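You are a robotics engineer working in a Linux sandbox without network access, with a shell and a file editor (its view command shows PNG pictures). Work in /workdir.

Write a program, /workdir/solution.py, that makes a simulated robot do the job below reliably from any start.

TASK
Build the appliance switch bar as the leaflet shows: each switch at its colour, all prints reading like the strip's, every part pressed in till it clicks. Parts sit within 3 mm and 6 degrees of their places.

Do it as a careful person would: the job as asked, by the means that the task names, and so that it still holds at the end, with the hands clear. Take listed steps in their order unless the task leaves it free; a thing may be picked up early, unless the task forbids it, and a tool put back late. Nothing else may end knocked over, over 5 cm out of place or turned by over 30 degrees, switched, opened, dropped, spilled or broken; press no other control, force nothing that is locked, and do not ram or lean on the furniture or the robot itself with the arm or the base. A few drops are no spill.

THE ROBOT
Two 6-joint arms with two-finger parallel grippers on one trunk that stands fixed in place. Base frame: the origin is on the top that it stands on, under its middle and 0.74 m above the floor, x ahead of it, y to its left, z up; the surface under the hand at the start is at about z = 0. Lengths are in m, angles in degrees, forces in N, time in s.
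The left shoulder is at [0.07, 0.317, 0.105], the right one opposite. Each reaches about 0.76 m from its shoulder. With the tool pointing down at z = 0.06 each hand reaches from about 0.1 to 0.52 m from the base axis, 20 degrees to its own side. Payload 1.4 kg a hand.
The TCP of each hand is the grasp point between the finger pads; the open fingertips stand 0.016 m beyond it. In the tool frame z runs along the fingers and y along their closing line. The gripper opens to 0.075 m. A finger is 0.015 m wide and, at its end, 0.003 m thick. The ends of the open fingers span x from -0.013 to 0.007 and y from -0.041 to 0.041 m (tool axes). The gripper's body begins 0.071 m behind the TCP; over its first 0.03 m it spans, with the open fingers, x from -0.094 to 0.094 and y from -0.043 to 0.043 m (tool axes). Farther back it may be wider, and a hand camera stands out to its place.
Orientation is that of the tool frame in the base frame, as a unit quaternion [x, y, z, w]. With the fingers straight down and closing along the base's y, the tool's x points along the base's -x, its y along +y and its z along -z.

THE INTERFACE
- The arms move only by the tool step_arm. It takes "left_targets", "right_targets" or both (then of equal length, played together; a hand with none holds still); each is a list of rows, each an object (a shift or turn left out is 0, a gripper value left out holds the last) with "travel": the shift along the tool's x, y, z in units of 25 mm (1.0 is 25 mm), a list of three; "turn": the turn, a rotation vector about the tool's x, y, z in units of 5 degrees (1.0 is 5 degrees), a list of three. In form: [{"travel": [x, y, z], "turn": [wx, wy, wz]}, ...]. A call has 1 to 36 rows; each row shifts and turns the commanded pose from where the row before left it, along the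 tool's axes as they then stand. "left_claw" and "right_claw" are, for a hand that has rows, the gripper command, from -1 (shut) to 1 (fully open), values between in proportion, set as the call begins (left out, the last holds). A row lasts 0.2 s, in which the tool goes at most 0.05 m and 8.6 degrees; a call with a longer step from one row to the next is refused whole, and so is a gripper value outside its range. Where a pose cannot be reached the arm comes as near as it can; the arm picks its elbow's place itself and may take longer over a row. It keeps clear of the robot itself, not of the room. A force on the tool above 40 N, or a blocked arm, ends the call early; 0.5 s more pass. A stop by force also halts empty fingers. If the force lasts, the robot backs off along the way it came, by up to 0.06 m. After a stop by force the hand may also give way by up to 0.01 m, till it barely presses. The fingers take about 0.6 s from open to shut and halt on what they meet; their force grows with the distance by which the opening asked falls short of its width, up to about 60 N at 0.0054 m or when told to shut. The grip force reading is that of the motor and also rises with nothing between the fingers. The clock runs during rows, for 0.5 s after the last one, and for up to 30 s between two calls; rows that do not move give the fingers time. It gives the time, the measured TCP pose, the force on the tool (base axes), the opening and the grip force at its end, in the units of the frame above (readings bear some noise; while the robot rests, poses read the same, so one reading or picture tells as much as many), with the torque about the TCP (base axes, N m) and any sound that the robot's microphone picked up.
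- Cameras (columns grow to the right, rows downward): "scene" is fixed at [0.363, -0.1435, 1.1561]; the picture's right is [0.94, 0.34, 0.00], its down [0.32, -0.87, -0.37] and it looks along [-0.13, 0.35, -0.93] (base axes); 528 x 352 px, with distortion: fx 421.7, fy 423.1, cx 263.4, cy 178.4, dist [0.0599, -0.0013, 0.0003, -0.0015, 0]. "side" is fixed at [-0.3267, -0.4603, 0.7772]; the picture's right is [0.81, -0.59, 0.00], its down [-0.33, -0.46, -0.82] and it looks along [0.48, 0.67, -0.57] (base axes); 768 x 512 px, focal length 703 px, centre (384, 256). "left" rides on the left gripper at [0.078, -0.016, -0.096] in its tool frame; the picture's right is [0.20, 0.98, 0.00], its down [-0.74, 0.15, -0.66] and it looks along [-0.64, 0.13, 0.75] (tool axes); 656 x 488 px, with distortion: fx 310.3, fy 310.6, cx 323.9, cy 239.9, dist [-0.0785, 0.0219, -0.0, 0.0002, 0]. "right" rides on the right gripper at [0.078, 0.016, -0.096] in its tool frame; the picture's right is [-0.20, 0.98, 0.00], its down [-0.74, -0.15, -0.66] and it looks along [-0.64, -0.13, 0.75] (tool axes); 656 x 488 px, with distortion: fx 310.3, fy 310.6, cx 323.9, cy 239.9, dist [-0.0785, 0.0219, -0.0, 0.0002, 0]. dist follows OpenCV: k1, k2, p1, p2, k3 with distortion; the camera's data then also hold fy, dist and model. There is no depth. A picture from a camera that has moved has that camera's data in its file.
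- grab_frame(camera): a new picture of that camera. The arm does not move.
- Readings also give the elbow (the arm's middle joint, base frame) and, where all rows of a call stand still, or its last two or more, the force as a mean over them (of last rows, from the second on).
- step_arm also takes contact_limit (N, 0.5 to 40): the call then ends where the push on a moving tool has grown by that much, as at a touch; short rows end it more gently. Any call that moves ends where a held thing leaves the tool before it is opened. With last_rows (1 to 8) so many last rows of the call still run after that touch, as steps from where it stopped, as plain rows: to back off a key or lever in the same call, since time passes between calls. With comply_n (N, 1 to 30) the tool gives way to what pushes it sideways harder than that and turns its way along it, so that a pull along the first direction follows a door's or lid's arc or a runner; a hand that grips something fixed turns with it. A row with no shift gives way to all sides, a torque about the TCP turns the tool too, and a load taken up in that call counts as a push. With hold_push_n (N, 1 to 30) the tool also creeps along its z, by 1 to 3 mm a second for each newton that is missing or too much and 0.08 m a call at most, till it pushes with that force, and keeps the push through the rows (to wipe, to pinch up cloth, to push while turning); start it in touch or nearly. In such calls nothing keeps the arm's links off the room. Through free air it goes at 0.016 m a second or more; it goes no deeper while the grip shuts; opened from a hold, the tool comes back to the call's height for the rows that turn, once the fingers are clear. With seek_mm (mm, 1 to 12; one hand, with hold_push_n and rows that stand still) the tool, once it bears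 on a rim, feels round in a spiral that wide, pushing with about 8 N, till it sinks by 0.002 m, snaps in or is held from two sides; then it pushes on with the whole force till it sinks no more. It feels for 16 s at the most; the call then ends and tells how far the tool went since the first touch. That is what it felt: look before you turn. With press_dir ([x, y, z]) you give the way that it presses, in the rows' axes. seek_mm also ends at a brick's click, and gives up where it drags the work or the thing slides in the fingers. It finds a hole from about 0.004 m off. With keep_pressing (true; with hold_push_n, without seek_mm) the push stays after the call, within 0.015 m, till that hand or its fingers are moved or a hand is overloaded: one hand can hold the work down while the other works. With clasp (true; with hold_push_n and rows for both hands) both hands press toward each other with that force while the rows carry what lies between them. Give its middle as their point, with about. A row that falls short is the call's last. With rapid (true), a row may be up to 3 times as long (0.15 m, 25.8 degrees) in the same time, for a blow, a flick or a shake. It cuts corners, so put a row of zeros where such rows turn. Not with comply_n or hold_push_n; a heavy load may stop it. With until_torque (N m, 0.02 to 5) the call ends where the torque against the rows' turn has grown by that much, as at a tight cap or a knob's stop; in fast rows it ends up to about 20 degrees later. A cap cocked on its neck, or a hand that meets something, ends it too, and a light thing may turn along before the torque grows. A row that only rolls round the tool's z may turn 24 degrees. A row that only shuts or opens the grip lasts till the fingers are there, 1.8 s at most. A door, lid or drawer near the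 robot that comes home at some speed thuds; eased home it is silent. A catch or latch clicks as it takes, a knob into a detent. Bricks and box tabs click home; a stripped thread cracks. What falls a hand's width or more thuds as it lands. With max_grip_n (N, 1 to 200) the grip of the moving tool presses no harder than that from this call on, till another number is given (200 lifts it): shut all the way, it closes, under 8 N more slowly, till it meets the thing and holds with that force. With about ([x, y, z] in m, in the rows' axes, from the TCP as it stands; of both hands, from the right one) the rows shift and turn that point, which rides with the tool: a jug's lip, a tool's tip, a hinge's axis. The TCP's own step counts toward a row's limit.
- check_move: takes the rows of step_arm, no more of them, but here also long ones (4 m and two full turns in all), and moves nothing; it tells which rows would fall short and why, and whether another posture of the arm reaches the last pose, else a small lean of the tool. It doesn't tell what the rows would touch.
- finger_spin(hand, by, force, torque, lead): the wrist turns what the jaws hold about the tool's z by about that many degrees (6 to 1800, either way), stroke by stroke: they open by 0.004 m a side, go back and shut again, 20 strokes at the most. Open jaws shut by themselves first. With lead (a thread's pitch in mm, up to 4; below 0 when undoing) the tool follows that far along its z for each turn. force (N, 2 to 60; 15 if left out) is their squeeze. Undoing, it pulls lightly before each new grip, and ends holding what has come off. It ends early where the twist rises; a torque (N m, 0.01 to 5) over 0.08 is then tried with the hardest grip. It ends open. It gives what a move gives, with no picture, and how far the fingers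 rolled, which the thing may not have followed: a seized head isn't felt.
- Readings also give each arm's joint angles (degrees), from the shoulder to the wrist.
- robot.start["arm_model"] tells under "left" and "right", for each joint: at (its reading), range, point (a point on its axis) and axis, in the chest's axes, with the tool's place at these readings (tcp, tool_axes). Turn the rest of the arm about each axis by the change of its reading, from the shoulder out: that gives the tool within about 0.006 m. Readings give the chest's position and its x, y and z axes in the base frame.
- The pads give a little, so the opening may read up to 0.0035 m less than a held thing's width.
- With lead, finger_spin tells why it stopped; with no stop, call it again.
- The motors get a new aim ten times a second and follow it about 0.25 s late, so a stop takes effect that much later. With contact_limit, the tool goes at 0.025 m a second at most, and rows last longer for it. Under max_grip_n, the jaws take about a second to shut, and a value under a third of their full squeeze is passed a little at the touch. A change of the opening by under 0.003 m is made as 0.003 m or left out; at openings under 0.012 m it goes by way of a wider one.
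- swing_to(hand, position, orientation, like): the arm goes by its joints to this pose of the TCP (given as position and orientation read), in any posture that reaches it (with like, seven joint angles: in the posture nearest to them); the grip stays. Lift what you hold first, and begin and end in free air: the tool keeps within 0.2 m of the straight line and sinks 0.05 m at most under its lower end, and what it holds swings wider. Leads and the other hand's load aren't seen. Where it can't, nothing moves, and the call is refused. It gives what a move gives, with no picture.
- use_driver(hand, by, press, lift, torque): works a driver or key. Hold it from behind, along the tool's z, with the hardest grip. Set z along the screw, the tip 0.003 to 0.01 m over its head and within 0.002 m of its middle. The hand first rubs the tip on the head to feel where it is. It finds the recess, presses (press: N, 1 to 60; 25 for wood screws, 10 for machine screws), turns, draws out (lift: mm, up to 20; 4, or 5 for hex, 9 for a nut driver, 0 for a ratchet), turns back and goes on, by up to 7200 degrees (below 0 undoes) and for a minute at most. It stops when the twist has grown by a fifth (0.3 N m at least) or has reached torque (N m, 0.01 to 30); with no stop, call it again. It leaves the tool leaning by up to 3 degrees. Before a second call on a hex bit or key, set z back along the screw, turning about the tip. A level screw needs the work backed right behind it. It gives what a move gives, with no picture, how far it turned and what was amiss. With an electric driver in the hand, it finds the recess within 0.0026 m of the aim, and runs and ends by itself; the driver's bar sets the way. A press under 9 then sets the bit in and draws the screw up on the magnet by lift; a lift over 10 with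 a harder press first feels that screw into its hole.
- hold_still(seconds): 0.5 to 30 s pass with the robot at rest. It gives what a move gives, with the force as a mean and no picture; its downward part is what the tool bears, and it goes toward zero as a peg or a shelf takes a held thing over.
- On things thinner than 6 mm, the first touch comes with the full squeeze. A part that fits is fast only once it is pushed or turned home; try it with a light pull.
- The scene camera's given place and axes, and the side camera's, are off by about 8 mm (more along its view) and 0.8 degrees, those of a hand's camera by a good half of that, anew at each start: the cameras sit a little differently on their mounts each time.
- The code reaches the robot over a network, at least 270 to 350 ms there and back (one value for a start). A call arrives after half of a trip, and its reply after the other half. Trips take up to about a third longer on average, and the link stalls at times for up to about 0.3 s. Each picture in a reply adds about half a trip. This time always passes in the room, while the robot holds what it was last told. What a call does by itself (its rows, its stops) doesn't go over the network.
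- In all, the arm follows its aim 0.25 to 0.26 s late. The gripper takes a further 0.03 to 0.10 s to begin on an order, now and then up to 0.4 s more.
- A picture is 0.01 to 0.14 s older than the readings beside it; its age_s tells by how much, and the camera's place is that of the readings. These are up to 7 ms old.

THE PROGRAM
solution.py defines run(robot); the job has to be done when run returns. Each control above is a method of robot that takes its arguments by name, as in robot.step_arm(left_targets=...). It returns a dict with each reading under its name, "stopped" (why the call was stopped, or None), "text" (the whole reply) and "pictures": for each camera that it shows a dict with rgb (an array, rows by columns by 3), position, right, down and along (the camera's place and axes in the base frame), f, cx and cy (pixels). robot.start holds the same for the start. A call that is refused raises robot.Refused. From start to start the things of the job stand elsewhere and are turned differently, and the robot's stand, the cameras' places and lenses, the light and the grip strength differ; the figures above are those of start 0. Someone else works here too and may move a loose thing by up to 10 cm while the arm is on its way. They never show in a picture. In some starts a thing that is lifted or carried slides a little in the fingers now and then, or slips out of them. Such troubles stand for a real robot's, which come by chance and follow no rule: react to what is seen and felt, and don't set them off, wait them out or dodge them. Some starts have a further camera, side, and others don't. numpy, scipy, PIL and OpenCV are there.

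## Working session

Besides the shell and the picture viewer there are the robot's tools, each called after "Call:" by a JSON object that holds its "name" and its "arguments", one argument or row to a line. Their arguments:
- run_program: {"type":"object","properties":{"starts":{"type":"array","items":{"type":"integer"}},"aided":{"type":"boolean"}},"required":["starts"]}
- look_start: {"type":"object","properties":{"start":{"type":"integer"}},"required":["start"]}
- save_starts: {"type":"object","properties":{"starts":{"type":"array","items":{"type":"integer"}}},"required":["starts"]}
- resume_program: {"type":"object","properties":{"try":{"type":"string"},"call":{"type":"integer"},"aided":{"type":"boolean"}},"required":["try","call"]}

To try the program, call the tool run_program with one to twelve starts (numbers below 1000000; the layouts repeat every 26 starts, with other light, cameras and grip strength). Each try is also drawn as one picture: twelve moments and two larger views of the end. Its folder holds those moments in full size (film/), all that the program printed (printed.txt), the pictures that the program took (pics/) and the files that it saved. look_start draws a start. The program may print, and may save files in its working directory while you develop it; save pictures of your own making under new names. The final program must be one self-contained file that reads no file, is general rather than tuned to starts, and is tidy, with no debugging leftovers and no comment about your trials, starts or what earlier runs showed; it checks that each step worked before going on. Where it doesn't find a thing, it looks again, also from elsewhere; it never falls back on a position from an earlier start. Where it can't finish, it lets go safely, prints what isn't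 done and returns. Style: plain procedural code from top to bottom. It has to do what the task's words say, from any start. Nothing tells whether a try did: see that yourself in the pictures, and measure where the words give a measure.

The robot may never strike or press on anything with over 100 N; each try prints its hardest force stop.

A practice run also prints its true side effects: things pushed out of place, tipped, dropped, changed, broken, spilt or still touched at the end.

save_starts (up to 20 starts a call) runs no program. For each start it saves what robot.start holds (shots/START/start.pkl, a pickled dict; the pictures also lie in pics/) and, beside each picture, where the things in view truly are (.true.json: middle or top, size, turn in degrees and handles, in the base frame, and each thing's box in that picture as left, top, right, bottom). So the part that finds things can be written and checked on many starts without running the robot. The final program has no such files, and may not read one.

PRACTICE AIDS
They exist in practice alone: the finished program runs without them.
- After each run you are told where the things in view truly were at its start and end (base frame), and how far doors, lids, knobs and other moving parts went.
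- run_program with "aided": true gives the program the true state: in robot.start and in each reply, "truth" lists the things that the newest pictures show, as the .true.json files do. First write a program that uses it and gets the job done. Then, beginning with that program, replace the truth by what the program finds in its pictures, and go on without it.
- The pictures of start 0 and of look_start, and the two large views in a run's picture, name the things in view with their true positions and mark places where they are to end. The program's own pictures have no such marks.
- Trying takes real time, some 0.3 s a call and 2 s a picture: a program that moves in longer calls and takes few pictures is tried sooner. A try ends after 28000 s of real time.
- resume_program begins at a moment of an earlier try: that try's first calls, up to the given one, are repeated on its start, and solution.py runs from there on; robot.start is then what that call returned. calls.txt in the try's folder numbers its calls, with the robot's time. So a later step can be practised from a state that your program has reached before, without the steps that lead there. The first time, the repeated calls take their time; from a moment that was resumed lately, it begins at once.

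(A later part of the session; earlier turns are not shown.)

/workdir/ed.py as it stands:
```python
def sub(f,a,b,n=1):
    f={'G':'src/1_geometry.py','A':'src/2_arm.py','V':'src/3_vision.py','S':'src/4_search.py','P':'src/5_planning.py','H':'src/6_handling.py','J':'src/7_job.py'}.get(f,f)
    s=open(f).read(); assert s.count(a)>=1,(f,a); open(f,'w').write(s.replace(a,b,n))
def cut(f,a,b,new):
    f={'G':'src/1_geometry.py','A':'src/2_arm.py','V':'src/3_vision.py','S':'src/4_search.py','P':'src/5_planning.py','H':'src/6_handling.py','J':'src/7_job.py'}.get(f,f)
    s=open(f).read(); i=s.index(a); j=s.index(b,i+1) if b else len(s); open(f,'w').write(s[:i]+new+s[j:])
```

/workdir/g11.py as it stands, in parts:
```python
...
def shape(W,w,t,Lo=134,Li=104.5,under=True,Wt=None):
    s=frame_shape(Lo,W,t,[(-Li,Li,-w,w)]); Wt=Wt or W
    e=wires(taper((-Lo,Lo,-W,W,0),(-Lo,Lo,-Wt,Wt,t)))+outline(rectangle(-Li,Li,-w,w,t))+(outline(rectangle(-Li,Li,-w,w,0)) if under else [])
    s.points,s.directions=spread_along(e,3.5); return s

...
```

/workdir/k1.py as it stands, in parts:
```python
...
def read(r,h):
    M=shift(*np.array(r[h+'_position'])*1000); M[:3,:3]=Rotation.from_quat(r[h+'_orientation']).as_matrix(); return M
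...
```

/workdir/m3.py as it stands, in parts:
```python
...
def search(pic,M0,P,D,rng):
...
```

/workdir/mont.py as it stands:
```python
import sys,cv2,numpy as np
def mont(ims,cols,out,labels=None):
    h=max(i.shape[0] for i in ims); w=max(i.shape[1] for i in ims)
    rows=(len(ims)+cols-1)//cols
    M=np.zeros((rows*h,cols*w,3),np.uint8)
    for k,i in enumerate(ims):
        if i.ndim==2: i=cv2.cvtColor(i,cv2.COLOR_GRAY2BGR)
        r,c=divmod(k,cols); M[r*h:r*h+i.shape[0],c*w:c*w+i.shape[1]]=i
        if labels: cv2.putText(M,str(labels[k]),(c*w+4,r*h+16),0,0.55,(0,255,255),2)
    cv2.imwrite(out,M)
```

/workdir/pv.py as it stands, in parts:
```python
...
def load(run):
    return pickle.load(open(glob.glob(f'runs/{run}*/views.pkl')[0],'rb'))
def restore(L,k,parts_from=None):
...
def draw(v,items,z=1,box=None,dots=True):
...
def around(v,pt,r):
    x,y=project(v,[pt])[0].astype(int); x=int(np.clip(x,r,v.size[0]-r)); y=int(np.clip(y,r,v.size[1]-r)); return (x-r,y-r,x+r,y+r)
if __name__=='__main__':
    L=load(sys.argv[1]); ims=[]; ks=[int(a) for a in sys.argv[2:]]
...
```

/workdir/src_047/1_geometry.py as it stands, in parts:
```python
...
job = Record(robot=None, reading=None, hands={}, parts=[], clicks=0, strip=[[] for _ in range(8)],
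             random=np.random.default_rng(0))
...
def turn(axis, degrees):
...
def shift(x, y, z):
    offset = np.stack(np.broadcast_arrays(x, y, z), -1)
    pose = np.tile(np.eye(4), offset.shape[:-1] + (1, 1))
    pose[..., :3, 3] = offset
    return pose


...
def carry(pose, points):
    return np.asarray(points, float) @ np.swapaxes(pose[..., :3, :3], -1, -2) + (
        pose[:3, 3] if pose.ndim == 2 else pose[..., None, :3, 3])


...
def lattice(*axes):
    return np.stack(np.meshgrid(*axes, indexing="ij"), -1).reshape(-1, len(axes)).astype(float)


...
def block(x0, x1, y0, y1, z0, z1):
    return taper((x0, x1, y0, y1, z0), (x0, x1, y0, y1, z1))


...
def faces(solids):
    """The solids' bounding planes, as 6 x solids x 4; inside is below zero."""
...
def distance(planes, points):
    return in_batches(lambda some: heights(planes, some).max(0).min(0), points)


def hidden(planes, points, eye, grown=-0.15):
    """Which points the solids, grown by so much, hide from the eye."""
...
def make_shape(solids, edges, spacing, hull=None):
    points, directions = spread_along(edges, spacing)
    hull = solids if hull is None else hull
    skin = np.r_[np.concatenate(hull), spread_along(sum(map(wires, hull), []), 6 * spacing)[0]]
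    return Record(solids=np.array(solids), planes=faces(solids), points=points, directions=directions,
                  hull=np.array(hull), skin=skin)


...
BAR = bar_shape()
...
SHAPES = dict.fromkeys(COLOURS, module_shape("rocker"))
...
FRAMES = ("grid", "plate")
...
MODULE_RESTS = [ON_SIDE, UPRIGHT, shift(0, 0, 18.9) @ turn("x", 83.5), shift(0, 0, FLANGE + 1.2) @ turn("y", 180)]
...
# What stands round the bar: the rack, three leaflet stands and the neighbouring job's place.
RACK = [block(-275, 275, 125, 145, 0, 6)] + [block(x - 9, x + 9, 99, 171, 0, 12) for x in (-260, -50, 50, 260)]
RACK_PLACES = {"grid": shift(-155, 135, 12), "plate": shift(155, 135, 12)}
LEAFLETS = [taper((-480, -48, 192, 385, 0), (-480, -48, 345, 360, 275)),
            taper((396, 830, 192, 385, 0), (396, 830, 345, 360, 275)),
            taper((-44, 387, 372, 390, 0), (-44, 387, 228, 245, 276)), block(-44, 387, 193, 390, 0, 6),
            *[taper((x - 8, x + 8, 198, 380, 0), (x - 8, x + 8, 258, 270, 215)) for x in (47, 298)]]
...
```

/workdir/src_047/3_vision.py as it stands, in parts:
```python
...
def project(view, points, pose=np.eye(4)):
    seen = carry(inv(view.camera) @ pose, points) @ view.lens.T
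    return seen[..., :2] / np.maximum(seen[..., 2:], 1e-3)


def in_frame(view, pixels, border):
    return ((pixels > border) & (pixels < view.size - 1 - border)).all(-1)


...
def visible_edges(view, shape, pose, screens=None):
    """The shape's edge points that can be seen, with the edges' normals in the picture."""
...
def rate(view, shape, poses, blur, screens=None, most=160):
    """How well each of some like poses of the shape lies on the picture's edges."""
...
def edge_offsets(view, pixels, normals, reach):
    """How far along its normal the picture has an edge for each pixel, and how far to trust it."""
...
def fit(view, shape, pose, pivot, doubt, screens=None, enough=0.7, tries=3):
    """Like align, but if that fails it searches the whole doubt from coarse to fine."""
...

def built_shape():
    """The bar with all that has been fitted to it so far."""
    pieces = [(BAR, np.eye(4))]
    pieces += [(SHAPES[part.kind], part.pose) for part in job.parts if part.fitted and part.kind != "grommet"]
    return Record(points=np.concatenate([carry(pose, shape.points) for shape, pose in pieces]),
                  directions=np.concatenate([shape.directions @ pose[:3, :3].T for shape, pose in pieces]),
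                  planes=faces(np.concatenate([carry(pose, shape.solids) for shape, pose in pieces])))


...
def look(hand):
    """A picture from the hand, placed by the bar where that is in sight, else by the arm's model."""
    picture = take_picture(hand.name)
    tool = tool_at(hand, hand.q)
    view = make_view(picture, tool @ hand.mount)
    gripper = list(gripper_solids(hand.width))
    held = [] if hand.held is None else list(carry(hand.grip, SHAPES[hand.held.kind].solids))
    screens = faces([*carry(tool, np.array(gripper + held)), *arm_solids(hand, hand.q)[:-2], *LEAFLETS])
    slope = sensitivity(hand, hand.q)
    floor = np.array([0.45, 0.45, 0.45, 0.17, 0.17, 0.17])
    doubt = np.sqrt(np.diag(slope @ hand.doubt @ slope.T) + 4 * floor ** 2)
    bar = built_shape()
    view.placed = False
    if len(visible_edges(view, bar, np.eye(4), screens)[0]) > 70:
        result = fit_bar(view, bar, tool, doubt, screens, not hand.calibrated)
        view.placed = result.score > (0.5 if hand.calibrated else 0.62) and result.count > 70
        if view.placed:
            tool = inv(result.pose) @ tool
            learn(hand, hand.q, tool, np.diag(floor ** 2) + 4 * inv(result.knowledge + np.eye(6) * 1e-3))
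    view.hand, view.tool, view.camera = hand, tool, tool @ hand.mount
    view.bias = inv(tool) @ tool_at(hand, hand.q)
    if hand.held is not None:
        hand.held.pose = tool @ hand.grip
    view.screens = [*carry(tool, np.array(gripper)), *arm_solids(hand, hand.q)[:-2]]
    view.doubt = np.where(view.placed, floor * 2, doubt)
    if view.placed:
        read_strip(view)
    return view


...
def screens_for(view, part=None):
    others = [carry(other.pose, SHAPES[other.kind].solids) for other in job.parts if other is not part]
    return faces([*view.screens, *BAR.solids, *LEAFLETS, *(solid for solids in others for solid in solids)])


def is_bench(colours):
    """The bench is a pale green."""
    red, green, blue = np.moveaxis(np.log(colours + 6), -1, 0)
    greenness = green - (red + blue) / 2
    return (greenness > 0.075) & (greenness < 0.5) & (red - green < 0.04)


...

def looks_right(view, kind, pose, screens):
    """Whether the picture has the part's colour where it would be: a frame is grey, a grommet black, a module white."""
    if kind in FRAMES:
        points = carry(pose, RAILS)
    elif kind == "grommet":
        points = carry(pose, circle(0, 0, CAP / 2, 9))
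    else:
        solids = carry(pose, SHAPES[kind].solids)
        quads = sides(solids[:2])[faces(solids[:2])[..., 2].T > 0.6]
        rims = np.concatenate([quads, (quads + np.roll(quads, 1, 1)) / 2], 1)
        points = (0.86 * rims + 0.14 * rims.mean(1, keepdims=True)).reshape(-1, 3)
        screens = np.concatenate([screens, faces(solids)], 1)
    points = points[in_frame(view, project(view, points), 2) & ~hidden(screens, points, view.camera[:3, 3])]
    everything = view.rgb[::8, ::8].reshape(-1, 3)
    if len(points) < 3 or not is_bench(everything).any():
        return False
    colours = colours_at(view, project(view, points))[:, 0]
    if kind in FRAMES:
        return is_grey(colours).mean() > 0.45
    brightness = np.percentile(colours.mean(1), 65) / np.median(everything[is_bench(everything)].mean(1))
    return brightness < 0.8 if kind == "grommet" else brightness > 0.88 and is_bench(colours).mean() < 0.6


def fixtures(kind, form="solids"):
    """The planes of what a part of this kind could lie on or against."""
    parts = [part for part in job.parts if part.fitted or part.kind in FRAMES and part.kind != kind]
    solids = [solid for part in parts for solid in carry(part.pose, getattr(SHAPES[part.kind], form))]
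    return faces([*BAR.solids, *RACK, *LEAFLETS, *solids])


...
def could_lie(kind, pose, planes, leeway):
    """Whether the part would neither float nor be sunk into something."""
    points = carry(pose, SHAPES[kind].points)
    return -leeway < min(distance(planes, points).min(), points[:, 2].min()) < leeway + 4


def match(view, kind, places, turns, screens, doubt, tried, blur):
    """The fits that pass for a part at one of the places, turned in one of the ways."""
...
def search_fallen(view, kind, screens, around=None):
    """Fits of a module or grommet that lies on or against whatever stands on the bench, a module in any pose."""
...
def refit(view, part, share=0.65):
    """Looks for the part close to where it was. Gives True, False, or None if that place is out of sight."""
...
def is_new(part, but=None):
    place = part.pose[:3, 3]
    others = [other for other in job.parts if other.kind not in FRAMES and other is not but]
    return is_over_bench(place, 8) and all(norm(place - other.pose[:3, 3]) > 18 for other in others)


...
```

View /workdir/v/a.png

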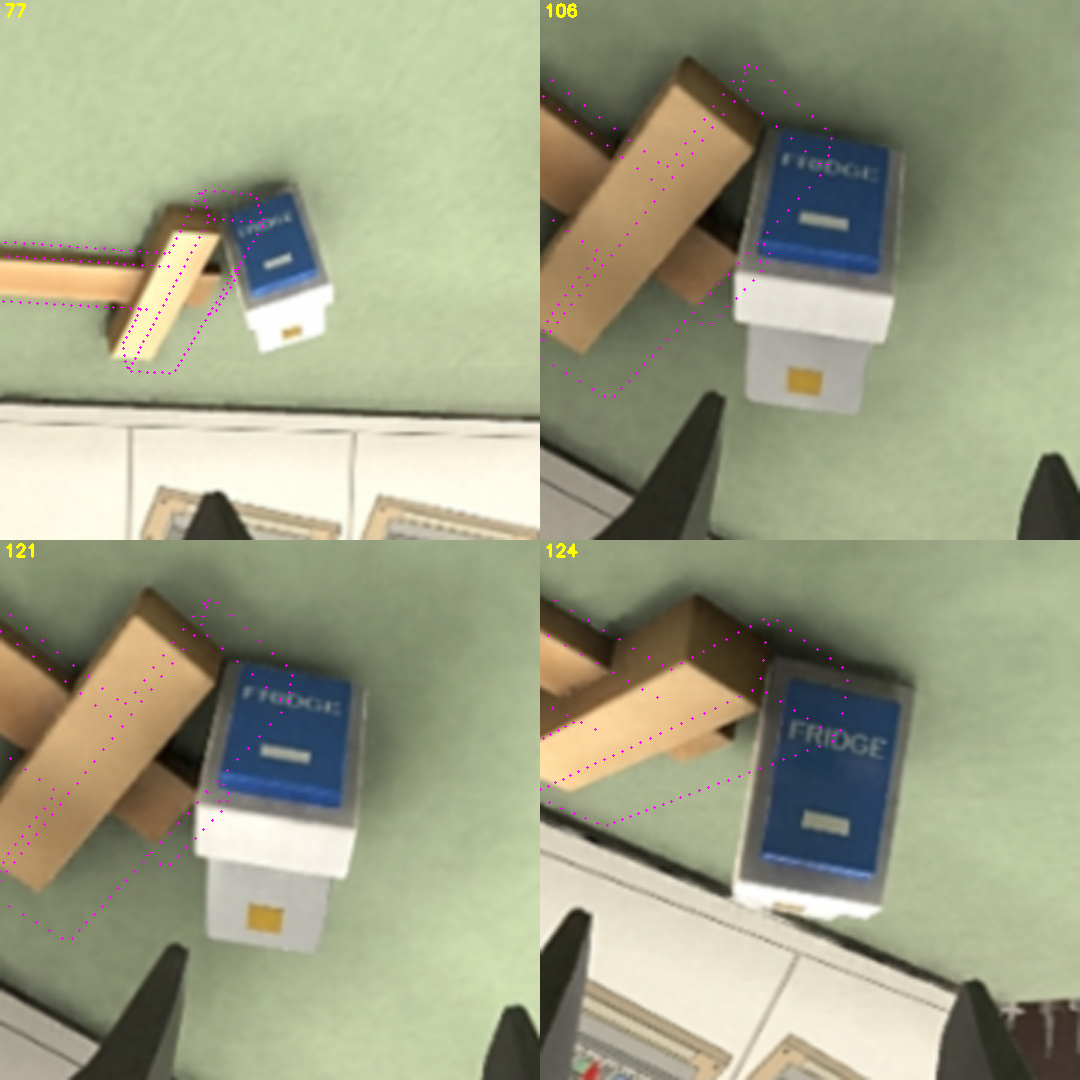

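```bash
cd /workdir; export OMP_NUM_THREADS=1; cat > y2.py <<'E'
from pv import *
L=pickle.load(open('k116.pkl','rb'))
for k in (77,105,106,107,108,121,123,124):
    v=restore(L,k); job.parts=[p for p in job.parts if p.fitted or p.kind!='blue']
    screens=screens_for(v); kind='module'; shape=SHAPES[kind]
    places=lattice(np.arange(-18, 19, 3), np.arange(-18, 19, 3), [0])+(-278,113,0)
    rest=MODULE_RESTS[2]
    turns = turn("z", np.arange(0,360,10)) @ shift(*-carry(rest, (0, 0, -5))[:2], 0) @ rest
    g=[]
    for t in turns:
        poses=shift(*places.T)@t; s=rate(v,shape,poses,5,most=70); g.append((s.max(),poses[s.argmax()]))
    g.sort(key=lambda a:-a[0])
    for s,pose in g[:2]:
        r=fit(v,shape,pose,shift(*pose[:3,3]),np.hypot((4,4,1,1,1,8),v.doubt),screens,tries=0)
        pts=carry(r.pose,shape.points)
        print(k,'%.2f'%s,'%.2f'%r.score,r.count,r.pose[:3,3],r.pose[:3,2],'gap %.1f z %.1f'%(distance(fixtures(kind),pts).min(),pts[:,2].min()),could_lie(kind,r.pose,fixtures(kind),2.8+v.doubt[2]),looks_right(v,kind,r.pose,screens))
E
python y2.py; grep -n "rack" -i runs/047_start116/*.txt | head; ls shots | head -30; python - <<'E'
import json,glob
import numpy as np
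for f in sorted(glob.glob('shots/*/pics/*scene.true.json'))[:3]:
    d=json.load(open(f)); 
    print(f,[ (t['name']) for t in (d if isinstance(d,list) else d.get('things',d))])
E
```

```text
77 0.45 0.63 144 [-274.7   108.26   19.3 ] [ 0.57 -0.81  0.11] gap -5.5 z 0.4 False True
77 0.44 0.66 143 [-274.95  108.58   19.03] [ 0.57 -0.81  0.11] gap -5.8 z 0.1 False True
105 0.38 0.45 163 [-273.09  106.33   19.32] [ 0.6  -0.79  0.12] gap -5.4 z 0.4 False True
105 0.37 0.69 163 [-276.29  108.51   18.52] [ 0.55 -0.83  0.11] gap -5.7 z -0.4 False True
106 0.43 0.72 120 [-276.64  109.07   18.34] [ 0.55 -0.83  0.11] gap -5.6 z -0.6 False True
106 0.42 0.51 148 [-274.82  109.57   18.71] [ 0.63 -0.76  0.11] gap -5.9 z -0.2 False True
107 0.39 0.79 166 [-275.61  108.42   18.9 ] [ 0.55 -0.83  0.12] gap -5.7 z -0.2 False True
107 0.38 0.78 166 [-275.62  108.44   18.89] [ 0.55 -0.83  0.12] gap -5.7 z -0.2 False True
108 0.17 0.14 72 [-291.51  110.62   19.01] [-0.77 -0.63  0.11] gap -0.6 z 0.1 True False
108 0.16 0.92 24 [-275.17  108.     18.83] [ 0.56 -0.82  0.11] gap -5.9 z -0.1 False True
121 0.43 0.77 120 [-276.42  108.72   17.9 ] [ 0.55 -0.83  0.11] gap -5.2 z -1.0 False True
121 0.41 0.55 121 [-274.41  106.73   18.27] [ 0.58 -0.81  0.1 ] gap -5.3 z -0.7 False True
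123 0.37 1.00 97 [-275.31  108.97   18.31] [ 0.55 -0.83  0.11] gap -5.8 z -0.7 False True
123 0.32 0.42 124 [-271.93  105.97   19.23] [ 0.24 -0.96  0.11] gap -5.3 z 0.3 False True
124 0.48 0.61 106 [-274.34  107.51   18.3 ] [ 0.64 -0.76  0.11] gap -5.3 z -0.7 False True
124 0.48 0.76 145 [-276.11  110.65   17.15] [ 0.52 -0.85  0.11] gap -5.6 z -1.8 False True
0
1
10
11
12
13
14
15
16
17
18
19
2
20
21
22
23
24
25
3
4
5
6
7
8
9
shots/0/pics/000_scene.true.json ['cable grommet', 'cable grommet', 'grid frame', 'red oven switch module', 'blue fridge switch module', 'green washer switch module', 'yellow hood switch module', 'fuse module', 'fuse module', 'fuse module', 'fuse module', 'clip-on face plate', 'red tap valve', 'cross handle', 'blue tap valve', 'spout bush']
shots/1/pics/000_scene.true.json ['cable grommet', 'cable grommet', 'grid frame', 'red oven switch module', 'blue fridge switch module', 'green washer switch module', 'yellow hood switch module', 'fuse module', 'fuse module', 'fuse module', 'fuse module', 'clip-on face plate', 'red tap valve', 'cross handle', 'blue tap valve', 'spout bush']
shots/10/pics/000_scene.true.json ['cable grommet', 'cable grommet', 'grid frame', 'red oven switch module', 'blue fridge switch module', 'green washer switch module', 'yellow hood switch module', 'fuse module', 'fuse module', 'fuse module', 'fuse module', 'clip-on face plate', 'red tap valve', 'cross handle', 'blue tap valve', 'spout bush']
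```

```bash
cd /workdir; export OMP_NUM_THREADS=1; cat > y3.py <<'E'
from pv import *
ims=[];labs=[]
rack=make_shape(RACK,sum(map(wires,RACK),[]),3)
def top(v,x0,x1,y0,y1,z,s=2.4):
    xs,ys=np.meshgrid(np.arange(x0,x1,1/s),np.arange(y1,y0,-1/s))
    px=project(v,np.stack([xs,ys,0*xs+z],-1).reshape(-1,3)).reshape(*xs.shape,2).astype(np.float32)
    im=cv2.remap(v.rgb,px,None,cv2.INTER_LINEAR)[:,:,::-1].clip(0,255).astype(np.uint8).copy()
    for b in RACK[1:]:
        pts=np.array([((x-x0)*s,(y1-y)*s) for x,y,_ in b[4:]]).round().astype(np.int32)
        cv2.polylines(im,[pts],True,(255,0,255),1)
    return im
for run in ('047_start105','047_start108','047_start110','047_start112'):
    L=load(run)
    for x in (-260,-50,50,260):
        best=None
        for k,e in enumerate(L):
            if not e['placed']: continue
            v=Record(camera=e['camera'],lens=e['hand'].lens,size=e['hand'].size,screens=e['screens'])
            pts=np.array([(x,100,12),(x,170,12.)])
            if in_frame(v,project(v,pts),10).all() and not hidden(faces(v.screens),pts,v.camera[:3,3]).any():
                d=norm(v.camera[:3,3]-pts[0])-(k>len(L)-8)*100
                if best is None or d<best[0]: best=(d,k)
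        if best:
            v=restore(L,best[1]); ims.append(top(v,x-50,x+50,85,185,12)); labs.append('%s %d %d'%(run[-3:],best[1],x))
        else: ims.append(np.zeros((240,240,3),np.uint8)); labs.append('-')
    del L
mont(ims,4,'v/a.png',labs)
E
python y3.py
```

```text
(no output)
```

View /workdir/v/a.png

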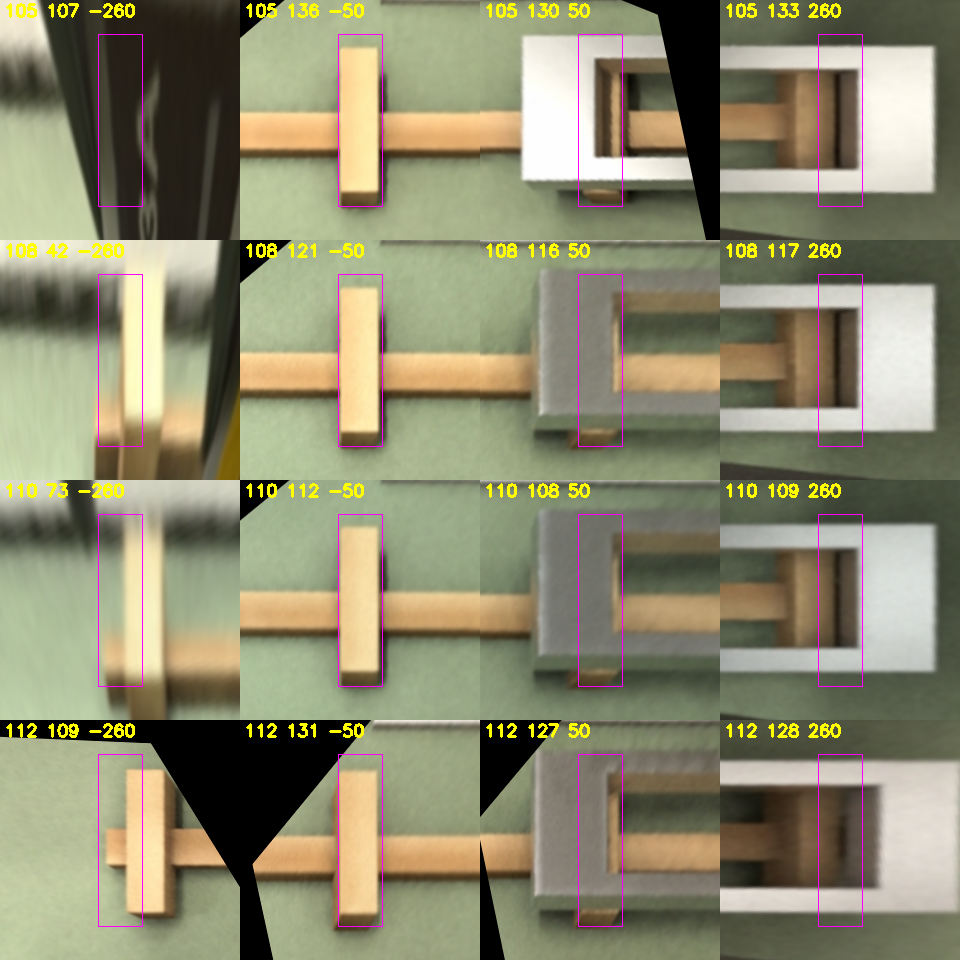

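```bash
cd /workdir; export OMP_NUM_THREADS=1; cat > y4.py <<'E'
from pv import *
from scipy.optimize import least_squares
ims=[];labs=[]
for run in ('047_start112','047_start108','047_start105'):
    L=load(run)
    for k,e in enumerate(L):
        if not e['placed']: continue
        if any(p.kind=='grid' and not p.fitted for p in e['parts']): continue
        v=Record(camera=e['camera'],lens=e['hand'].lens,size=e['hand'].size,screens=e['screens'])
        pts=np.array([(-120,135,6),(-50,170,12.),(-50,100,12)])
        if in_frame(v,project(v,pts),10).all() and not hidden(faces(v.screens),pts,v.camera[:3,3]).any() and norm(v.camera[:3,3]-pts[0])<300:
            v=restore(L,k)
            R=[block(-266,266,127,143,0,6)]+[block(x-8,x+8,105,165,0,12) for x in (-250,-50,50,250)]
            rack=make_shape(R,sum(map(wires,R),[]),3)
            ims.append(draw(v,[(rack,np.eye(4))],3,around(v,(-60,135,8),70))); labs.append('%s %d'%(run[-3:],k))
    del L
print(len(ims)); n=max(1,len(ims)//6)
mont(ims[::n][:6],3,'v/a.png',labs[::n][:6])
E
python y4.py; grep -h "FALLEN" runs/047_start116/dev.txt | grep -v False | cut -c1-140 | head -60; grep -c "FALLEN" runs/047_start116/dev.txt; grep "FALLEN" runs/0[2-4]*/dev.txt | grep -v "start116" | grep -v False | cut -c1-170; ls runs/*/views.pkl | wc -l; df -h . | tail -1
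```

```text
34
[419 819s v95]   FALLEN blue (array([  7.1, -24.5,  76.5]), array([ 0.9,  0.1, -0.4]), np.float64(0.7569444444444444))
[570 1143s v141]   FALLEN blue (array([ 85.2, -49.8,  35.8]), array([ 0.5, -0.1, -0.8]), np.float64(0.7441860465116279))
[598 1219s v148]   FALLEN blue (array([-57.8, -50.7,  35.9]), array([-0.6,  0. , -0.8]), np.float64(0.7675675675675676))
[824 1754s v215]   FALLEN blue (array([ -3.4, -41. ,  57.2]), array([ 0. , -0.2, -1. ]), np.float64(0.7554347826086957))
[880 1890s v231]   FALLEN blue (array([223.9, 124.9,  20.7]), array([ 0.2, -0.1, -1. ]), np.float64(0.7876106194690266))
[959 2062s v253]   FALLEN blue (array([ 18.3, -49.7,  33.4]), array([-0.6, -0. , -0.8]), np.float64(0.7862068965517242))
[1111 2372s v296]   FALLEN blue (array([47.1,  1.3, 75.6]), array([-0.1, -0. ,  1. ]), np.float64(0.926829268292683))
[1179 2536s v315]   FALLEN blue (array([-45.2, -50.4,  35.2]), array([-0.6,  0.1, -0.8]), np.float64(0.8413793103448276))
[1205 2609s v322]   FALLEN blue (array([ 12.6, -24. ,  78. ]), array([-0.9, -0.3, -0.4]), np.float64(0.7483443708609272))
[1241 2710s v333]   FALLEN blue (array([239.6, 115.2,  41.9]), array([-0.7,  0. , -0.8]), np.float64(0.7430555555555556))
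[1286 2827s v347]   FALLEN blue (array([-76.6,   3.2,  84.8]), array([ 0.2, -0.1,  1. ]), np.float64(0.7804878048780488))
[1345 2980s v365]   FALLEN blue (array([38.5,  3.8, 83.1]), array([0.1, 0.1, 1. ]), np.float64(0.7247191011235955))
[1394 3095s v380]   FALLEN blue (array([40.1, -2.2, 82.9]), array([ 0.1, -0.1,  1. ]), np.float64(0.7485714285714286))
[1445 3220s v396]   FALLEN blue (array([ 16.5, -23.9,  76.3]), array([ 0.9, -0.2, -0.4]), np.float64(0.7666666666666667))
[1499 3345s v410]   FALLEN blue (array([-48.2, -46.7,  31.9]), array([ 0.4,  0.1, -0.9]), np.float64(0.7299270072992701))
[1535 3439s v420]   FALLEN blue (array([220.9, 125.5,  36.4]), array([-0.5, -0.1, -0.8]), np.float64(0.7559523809523809))
[1632 3677s v449]   FALLEN blue (array([ 6.3, -7.5, 91.9]), array([-0.1,  0.1,  1. ]), np.float64(0.7134831460674157))
[1700 3833s v469]   FALLEN blue (array([ 37.2, -51.2,  36.6]), array([ 0.6, -0.1, -0.8]), np.float64(0.8116883116883117))
[1724 3904s v475]   FALLEN blue (array([ 72.7, -50.4,  35.5]), array([-0.5,  0.3, -0.8]), np.float64(0.7771084337349398))
[1768 4013s v489]   FALLEN blue (array([-94.2,  27.2,  82.5]), array([ 0. , -0.9, -0.4]), np.float64(0.7758620689655172))
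[1812 4120s v503]   FALLEN blue (array([  3.5, -49.7,  34.5]), array([ 0.5,  0.4, -0.8]), np.float64(0.7407407407407407))
[1903 4349s v529]   FALLEN blue (array([74.4,  9.5, 78.1]), array([ 0.3,  0.2, -0.9]), np.float64(0.7702702702702703))
[1972 4497s v549]   FALLEN blue (array([-8.9, -0.7, 69.5]), array([ 0. , -0.5, -0.9]), np.float64(0.7978723404255319))
[2052 4693s v573]   FALLEN blue (array([233.1, 127.2,  21.6]), array([-0.6, -0.1, -0.8]), np.float64(0.7518796992481203))
[2073 4756s v578]   FALLEN blue (array([221.8, 114.8,  45.4]), array([ 0.8,  0.2, -0.5]), np.float64(0.8))
[2177 5006s v608]   FALLEN blue (array([  9.7, -18.2,  75. ]), array([-0.7,  0. , -0.7]), np.float64(0.7709923664122137))
[2242 5157s v627]   FALLEN blue (array([44.9, -1.2, 81.9]), array([-0.6, -0. , -0.8]), np.float64(0.7541899441340782))
[2269 5237s v635]   FALLEN module (array([-56.8, -29.1,  76.7]), array([0.7, 0. , 0.7]), np.float64(0.8365384615384616))
[2449 5663s v688]   FALLEN blue (array([ 37.3, -51.1,  36.5]), array([-0.6,  0.1, -0.8]), np.float64(0.8571428571428571))
[2496 5785s v702]   FALLEN blue (array([40.1, -1.6, 71. ]), array([ 0. , -0.5, -0.9]), np.float64(0.8145161290322581))
[2521 5858s v709]   FALLEN blue (array([ 71.7, -48.8,  31.5]), array([ 0.5, -0. , -0.9]), np.float64(0.717391304347826))
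41
runs/031_start19/dev.txt:[73 125s v18]   FALLEN grommet (array([ 77.5, -51.5,  33.9]), array([-0.1, -0.2, -1. ]), np.float64(0.7))
runs/031_start19/dev.txt:[126 219s v32]   FALLEN grommet (array([ 11.1, -47.1,  30.3]), array([-0.8,  0.5,  0.4]), np.float64(0.8117647058823529))
runs/031_start20/dev.txt:[83 143s v20]   FALLEN grommet (array([69.7, -7.5, 28.1]), array([ 0.4, -0.7,  0.6]), np.float64(0.6792452830188679))
runs/032_start77/dev.txt:[354 684s v80]   FALLEN green (array([-48.4,   0.5,  81.5]), array([ 0.5,  0.1, -0.9]), np.float64(0.7417218543046358))
runs/035_start3/dev.txt:[60 102s v15]   FALLEN grommet (array([158.5, -14. ,  24.6]), array([0., 0., 1.]), np.float64(0.6341463414634146))
runs/035_start6/dev.txt:[74 138s v18]   FALLEN grommet (array([93.6, 10.1, 30.7]), array([-0.,  0., -1.]), np.float64(0.7560975609756098))
runs/035_start6/dev.txt:[101 198s v24]   FALLEN grommet (array([95.5,  4.6, 30.6]), array([-0., -0., -1.]), np.float64(0.8780487804878049))
runs/035_start6/dev.txt:[207 415s v50]   FALLEN grommet (array([94.6,  4.9, 30.6]), array([-0.,  0., -1.]), np.float64(0.8048780487804879))
runs/035_start6/dev.txt:[265 540s v67]   FALLEN grommet (array([89.2,  4.6, 30.6]), array([ 0., -0., -1.]), np.float64(0.963855421686747))
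runs/035_start6/dev.txt:[321 649s v82]   FALLEN grommet (array([90.2,  1.5, 30.4]), array([-0., -0., -1.]), np.float64(0.7733333333333333))
runs/046_start102/dev.txt:[110 218s v28]   FALLEN grommet (array([40.8,  7.5, 32. ]), array([-0.8,  0. ,  0.6]), np.float64(0.7391304347826086))
runs/046_start102/dev.txt:[181 354s v50]   FALLEN grommet (array([38.2, 12.9, 34.9]), array([-1., -0., -0.]), np.float64(0.896551724137931))
runs/046_start102/dev.txt:[256 513s v71]   FALLEN grommet (array([ 30.5, -10.2,  28.2]), array([0., 0., 1.]), np.float64(0.8043478260869565))
runs/046_start102/dev.txt:[325 650s v87]   FALLEN grommet (array([15.8, -3.7, 28.2]), array([ 0., -0.,  1.]), np.float64(0.75))
151
/dev/vda        252G   19G   64G  23% /
```

View /workdir/v/a.png

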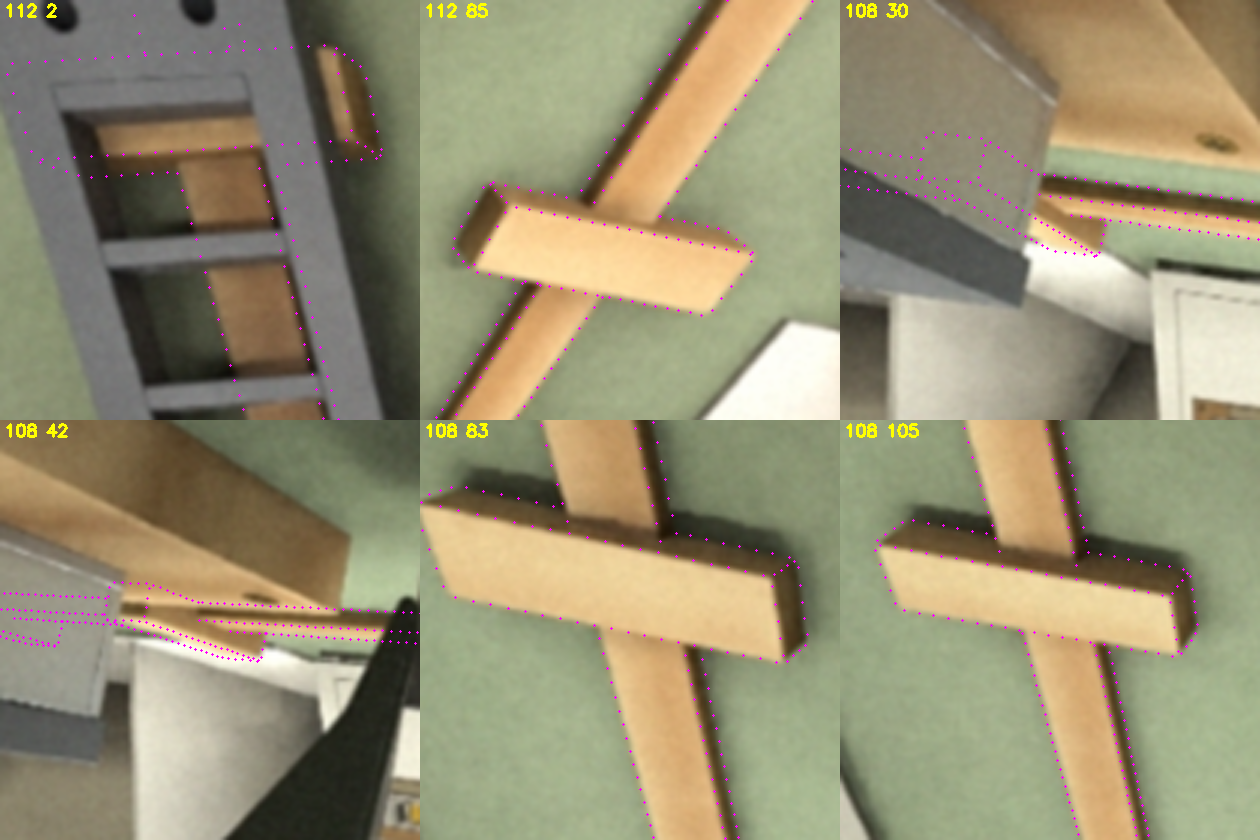

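```bash
cd /workdir; export OMP_NUM_THREADS=1; python - <<'E'
from ed import *
sub('G','RACK = [block(-275, 275, 125, 145, 0, 6)] + [block(x - 9, x + 9, 99, 171, 0, 12) for x in (-260, -50, 50, 260)]',
 'RACK = [block(-266, 266, 127, 143, 0, 6)] + [block(x - 8, x + 8, 105, 165, 0, 12) for x in (-250, -50, 50, 250)]')
E
grep -h "PICK grid\|PICK plate" runs/047*/dev.txt | cut -c1-60 | awk '{print $5,$7,$8,$9,$10}' | sort | head -40
cat > y5.py <<'E'
from pv import *
def scene_shape():
    pieces = [(BAR, np.eye(4))]
    pieces += [(SHAPES[part.kind], part.pose) for part in job.parts if part.fitted and part.kind != "grommet" or part.kind in FRAMES]
    return Record(points=np.concatenate([carry(pose, shape.points) for shape, pose in pieces]),
                  directions=np.concatenate([shape.directions @ pose[:3, :3].T for shape, pose in pieces]),
                  planes=faces(np.concatenate([carry(pose, shape.solids) for shape, pose in pieces])))
def through(view,part):
    points,normals=visible_edges(view,scene_shape(),np.eye(4),faces(view.screens))
    c=hidden(faces(carry(part.pose,SHAPES[part.kind].solids)),points,view.camera[:3,3],-1)
    if c.sum()<2: return c.sum(),0,0
    off,tr=edge_offsets(view,project(view,points[c]),normals[c],2)
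    return c.sum(),((tr>0)&(np.abs(off)<1.2)).mean(),(tr*(np.abs(off)<1.2)).mean()
if __name__=='__main__':
    L=load('047_start116')
    for k in [87,88,89,95,96,97,98,114,115,116,136,137,138,139,140,141,145,146,147,148,290,291,292,293,294,295,296,297]:
        v=restore(L,k); job.parts=[p for p in job.parts if p.fitted or p.kind in FRAMES]
        F=[p for p in search_fallen(v,'blue',screens_for(v)) if is_new(p)]
        for p in sorted(F,key=lambda p:-p.score)[:3]: print(k,v.placed,p.pose[:3,3],'%.2f'%p.score,'n %d hit %.2f %.2f'%through(v,p),flush=True)
E
time python y5.py
```

```text
grid [-154.4 134.8 13.1] left
grid [-154.4 135.3 12.5] left
grid [-154.8 135. 12.3] left
grid [-154.9 134.8 12.6] left
grid [-155. 134.6 12.8] left
grid [-155. 134.7 12.9] left
grid [-155. 134.8 12.5] left
grid [-155. 135.1 12.3] left
grid [-155.3 134.7 12.1] left
grid [-155.4 135.1 12. ]
grid [-155.5 135.2 13.3] left
grid [-155.7 134.3 13.7] left
plate [124.6 115.4 9.5] left
plate [154.8 135.8 9.8] left
plate [155. 135.5 11.8] left
plate [155.1 136.2 11.3] left
plate [155.1 136.3 12.1] left
plate [155.2 135.1 11.9] left
plate [155.2 135.5 11.6] left
plate [155.2 135.5 11.7] left
plate [155.2 136.3 9.6] left
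plate [155.2 136.6 10.4] left
plate [155.6 135.4 12.5] left
plate [155.7 135.4 12. ]
plate [156.1 136.4 11.6] left
88 True [ 21.57 -24.93  76.98] 0.77 n 62 hit 1.00 0.99
96 True [ 30.78 -48.6   35.45] 0.72 n 45 hit 1.00 0.94
98 True [ 71.48 -24.28  77.74] 0.72 n 65 hit 0.92 0.91
145 True [ 39.64 -49.32  33.65] 0.79 n 50 hit 0.96 0.91
145 True [ -7.62 -49.83  34.25] 0.76 n 57 hit 0.91 0.86
real	4m14.297s
user	4m11.052s
sys	0m0.552s
```

```bash
cd /workdir; export OMP_NUM_THREADS=1; cat > y6.py <<'E'
from y5 import *
import re,os
# every loose module/grommet that was picked next to the bar or a frame, in its close look
for f in sorted(glob.glob('runs/0[34]*/dev.txt')):
    run=f.split('/')[1]
    if not os.path.exists(f.replace('dev.txt','views.pkl')): continue
    T=open(f).read().split('\n'); ks=[]
    for i,l in enumerate(T):
        m=re.match(r'\[\d+ \d+s v(\d+)\] (PICK|SHOVE) (\w+) (?:at )?\[ *([-\d.]+) +([-\d.]+) +([-\d.]+) *\]',l)
        if m and m[3] not in FRAMES:
            p=np.array([float(m[j]) for j in (4,5,6)])
            if abs(p[0])<170 and abs(p[1])<62 or p[2]>26: 
                nxt=[x for x in T[i+1:i+14] if 'refit' in x or 'hold' in x or ' grip' in x]
                ks.append((int(m[1])+1,p,m[3],' | '.join(x.split(']')[1].strip()[:16] if 'grip' not in x else re.search(r'w [\d.]+',x)[0] for x in nxt[:3])))
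    if not ks: continue
    try: L=load(run+'/'[:0]) if False else pickle.load(open(f.replace('dev.txt','views.pkl'),'rb'))
    except Exception as e: print(run,e); continue
    for k,p,kind,txt in ks:
        if k>=len(L): continue
        v=restore(L,k); c=[x for x in job.parts if not x.fitted and x.kind not in FRAMES and norm(x.pose[:3,3]-p)<6]
        if not c: continue
        part=c[0]; r=refit(v,part,0.35)
        if r: print(run,k,kind,p,'%.2f'%part.score,'n %d hit %.2f %.2f'%through(v,part),txt,flush=True)
    del L
E
time python y6.py 2>&1 | cut -c1-170
```

```text
030_start2 71 fuse [143.8  51.1  21.5] 0.55 n 10 hit 0.30 0.27 refit True 0.55  | w 36.7 | hold 0.18 0.50 n
030_start9 94 red [-90.3   0.2  58.3] 0.78 n 44 hit 0.30 0.25 refit True 0.79  | w 37.0 | hold 0.65 0.67 n
031_start19 27 grommet [ 77.5 -51.5  33.9] 0.87 n 19 hit 0.32 0.20 refit True 0.82  | w 0.0
031_start21 27 grommet [-30.9  49.1  28.9] 0.60 n 7 hit 0.14 0.07 refit True 0.57  | w 0.0 | refit False 0.48
031_start21 32 grommet [-14.7  49.3  27.3] 0.82 n 6 hit 0.50 0.18 refit True 0.79  | w 24.4 | hold 0.79 0.79 n
034_start52 33 grommet [-59.7   1.1  23.5] 0.56 n 9 hit 0.11 0.08 refit True 0.56  | w 24.2 | hold 0.33 0.51 n
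035_start3 16 grommet [158.5 -14.   24.6] 0.58 n 6 hit 0.33 0.27 refit True 0.58  | w 21.3 | hold 0.28 0.66 n
035_start3 25 grommet [57.4 -0.9 24.9] 0.49 n 6 hit 0.17 0.10 refit True 0.51  | refit True 0.68  | refit True 0.69 
035_start3 30 grommet [52.7 -1.3 30.8] 0.72 n 7 hit 0.14 0.05 refit True 0.72  | w 17.9 | hold 0.65 0.65 n
035_start6 19 grommet [93.6 10.1 30.7] 0.61 n 0 hit 0.00 0.00 refit True 0.61  | w 27.7 | hold 0.56 0.60 n
035_start6 25 grommet [95.5  4.6 30.6] 0.71 n 0 hit 0.00 0.00 refit True 0.71  | refit False 0.71
035_start6 51 grommet [94.6  4.9 30.6] 0.74 n 0 hit 0.00 0.00 refit True 0.74  | refit False 0.74
035_start6 68 grommet [89.2  4.6 30.6] 0.73 n 0 hit 0.00 0.00 refit True 0.73  | refit False 0.73
035_start6 83 grommet [90.2  1.5 30.4] 0.65 n 0 hit 0.00 0.00 refit True 0.65  | w 17.5 | hold 0.74 0.66 n
046_start102 29 grommet [40.8  7.5 32. ] 0.67 n 0 hit 0.00 0.00 refit True 0.67  | w 28.1 | hold 0.25 0.76 n
046_start102 51 grommet [38.2 12.9 34.9] 0.78 n 0 hit 0.00 0.00 refit True 0.78  | refit False 0.78
046_start102 72 grommet [ 30.5 -10.2  28.2] 0.74 n 0 hit 0.00 0.00 refit True 0.74  | w 27.4 | hold 0.49 0.73 n
046_start102 88 grommet [15.8 -3.7 28.2] 0.80 n 0 hit 0.00 0.00 refit True 0.80  | w 24.7
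047_start116 142 blue [ 85.2 -49.8  35.8] 0.67 n 37 hit 1.00 0.90 refit True 0.62  | w 0.0
047_start116 149 blue [-57.8 -50.7  35.9] 0.69 n 44 hit 0.95 0.95 refit True 0.76  | refit False 0.76
047_start116 216 blue [ -3.4 -41.   57.2] 0.56 n 49 hit 0.98 0.90 refit True 0.59  | refit False 0.59
047_start116 254 blue [ 18.3 -49.7  33.4] 0.71 n 48 hit 0.98 0.97 refit True 0.65  | refit False 0.65
047_start116 298 module [17.3 -0.2 93.9] 0.55 n 97 hit 0.91 0.90 refit False 0.75 | refit False 0.58
047_start116 316 blue [-45.2 -50.4  35.2] 0.66 n 32 hit 1.00 1.00 refit True 0.64  | w 0.0
047_start116 348 module [-76.6   3.2  84.8] 0.63 n 68 hit 0.78 0.70 refit True 0.64  | refit True 0.70  | refit False 0.70
047_start116 381 module [40.1 -2.2 82.9] 0.56 n 98 hit 0.88 0.85 refit True 0.58  | refit False 0.58
047_start116 421 blue [220.9 125.5  36.4] 0.58 n 22 hit 0.00 0.00 refit True 0.57  | refit False 0.57
047_start116 470 blue [ 37.2 -51.2  36.6] 0.78 n 42 hit 1.00 0.96 refit True 0.78  | w 0.0
047_start116 550 blue [-8.9 -0.7 69.5] 0.58 n 26 hit 0.81 0.78 refit True 0.58  | w 0.0
047_start116 609 blue [  9.7 -18.2  75. ] 0.58 n 78 hit 0.88 0.88 refit True 0.54  | refit False 0.54 | refit False 0.60
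047_start116 629 blue [ 9.9  3.1 82.2] 0.56 n 95 hit 0.96 0.93 refit True 0.55  | refit True 0.61  | w 0.0
047_start116 630 module [ 2.2 -0.3 75.5] 0.61 n 145 hit 0.93 0.92 refit True 0.61  | w 0.0
047_start116 689 blue [ 37.3 -51.1  36.5] 0.73 n 30 hit 1.00 1.00 refit True 0.74  | refit True 0.69  | refit True 0.59 
047_start116 690 blue [ 35.3 -47.6  32.8] 0.67 n 42 hit 0.98 0.96 refit True 0.69  | refit True 0.59  | refit False 0.59
047_start116 703 blue [40.1 -1.6 71. ] 0.60 n 35 hit 0.97 0.82 refit True 0.60  | w 0.0
047_start116 710 blue [ 71.7 -48.8  31.5] 0.60 n 47 hit 1.00 0.94 refit True 0.60  | w 0.0
real	0m13.152s
user	0m11.407s
sys	0m1.094s
```

```bash
cd /workdir; export OMP_NUM_THREADS=1; python - <<'E'
from ed import *
cut('V','def built_shape():','    return Record(points=np.concatenate([carry(pose','''def bar_with(parts):
    """The bar and the parts as one shape, less the grommets, which show few edges."""
    pieces = [(BAR, np.eye(4))] + [(SHAPES[part.kind], part.pose) for part in parts if part.kind != "grommet"]
''')
sub('V','bar = built_shape()','bar = bar_with(part for part in job.parts if part.fitted)')
sub('V','''def looks_right(view, kind, pose, screens):
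''','''def is_see_through(view, kind, pose):
    """Whether the picture shows the edges of the bar and the frames that a part in this pose would hide."""
    behind = bar_with(part for part in job.parts if part.fitted or part.kind in FRAMES)
    points, normals = visible_edges(view, behind, np.eye(4), faces(view.screens))
    covered = hidden(faces(carry(pose, SHAPES[kind].solids)), points, view.camera[:3, 3], -1)
    if covered.sum() < 12:
        return False
    offsets, trust = edge_offsets(view, project(view, points[covered]), normals[covered], 2)
    return (trust * (np.abs(offsets) < 1.2)).mean() > 0.55


def looks_right(view, kind, pose, screens):
''')
sub('V','''    return brightness < 0.8 if kind == "grommet" else brightness > 0.88 and is_bench(colours).mean() < 0.6
''','''    is_alike = brightness < 0.8 if kind == "grommet" else brightness > 0.88 and is_bench(colours).mean() < 0.6
    return is_alike and not is_see_through(view, kind, pose)
''')
E
sed -n '/^def bar_with/,/^def fit_bar/p' src/3_vision.py; grep -n "built_shape" src/*.py
cat > y7.py <<'E'
from pv import *
ims=[];labs=[]
L=load('047_start116')
shape=make_shape(LEAFLETS,sum(map(wires,LEAFLETS),[]),4)
for x in (-420,-260,-60,40,200,390):
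    best=None
    for k,e in enumerate(L):
        v=Record(camera=e['camera'],lens=e['hand'].lens,size=e['hand'].size,screens=e['screens'])
        pts=np.array([(x-40,195,0),(x+40,195,0.),(x,230,30)])
        if in_frame(v,project(v,pts),25).all() and not hidden(faces(v.screens),pts,v.camera[:3,3]).any():
            d=norm(v.camera[:3,3]-pts[0])-60*e['placed']
            if best is None or d<best[0]: best=(d,k)
    if best:
        v=restore(L,best[1]); ims.append(draw(v,[(shape,np.eye(4))],2,around(v,(x,200,0),110))); labs.append('%d %d'%(best[1],x))
mont(ims,3,'v/a.png',labs)
E
python y7.py
```

```text
def bar_with(parts):
    """The bar and the parts as one shape, less the grommets, which show few edges."""
    pieces = [(BAR, np.eye(4))] + [(SHAPES[part.kind], part.pose) for part in parts if part.kind != "grommet"]
    return Record(points=np.concatenate([carry(pose, shape.points) for shape, pose in pieces]),
                  directions=np.concatenate([shape.directions @ pose[:3, :3].T for shape, pose in pieces]),
                  planes=faces(np.concatenate([carry(pose, shape.solids) for shape, pose in pieces])))


def fit_bar(view, bar, tool, doubt, screens, thorough):
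```

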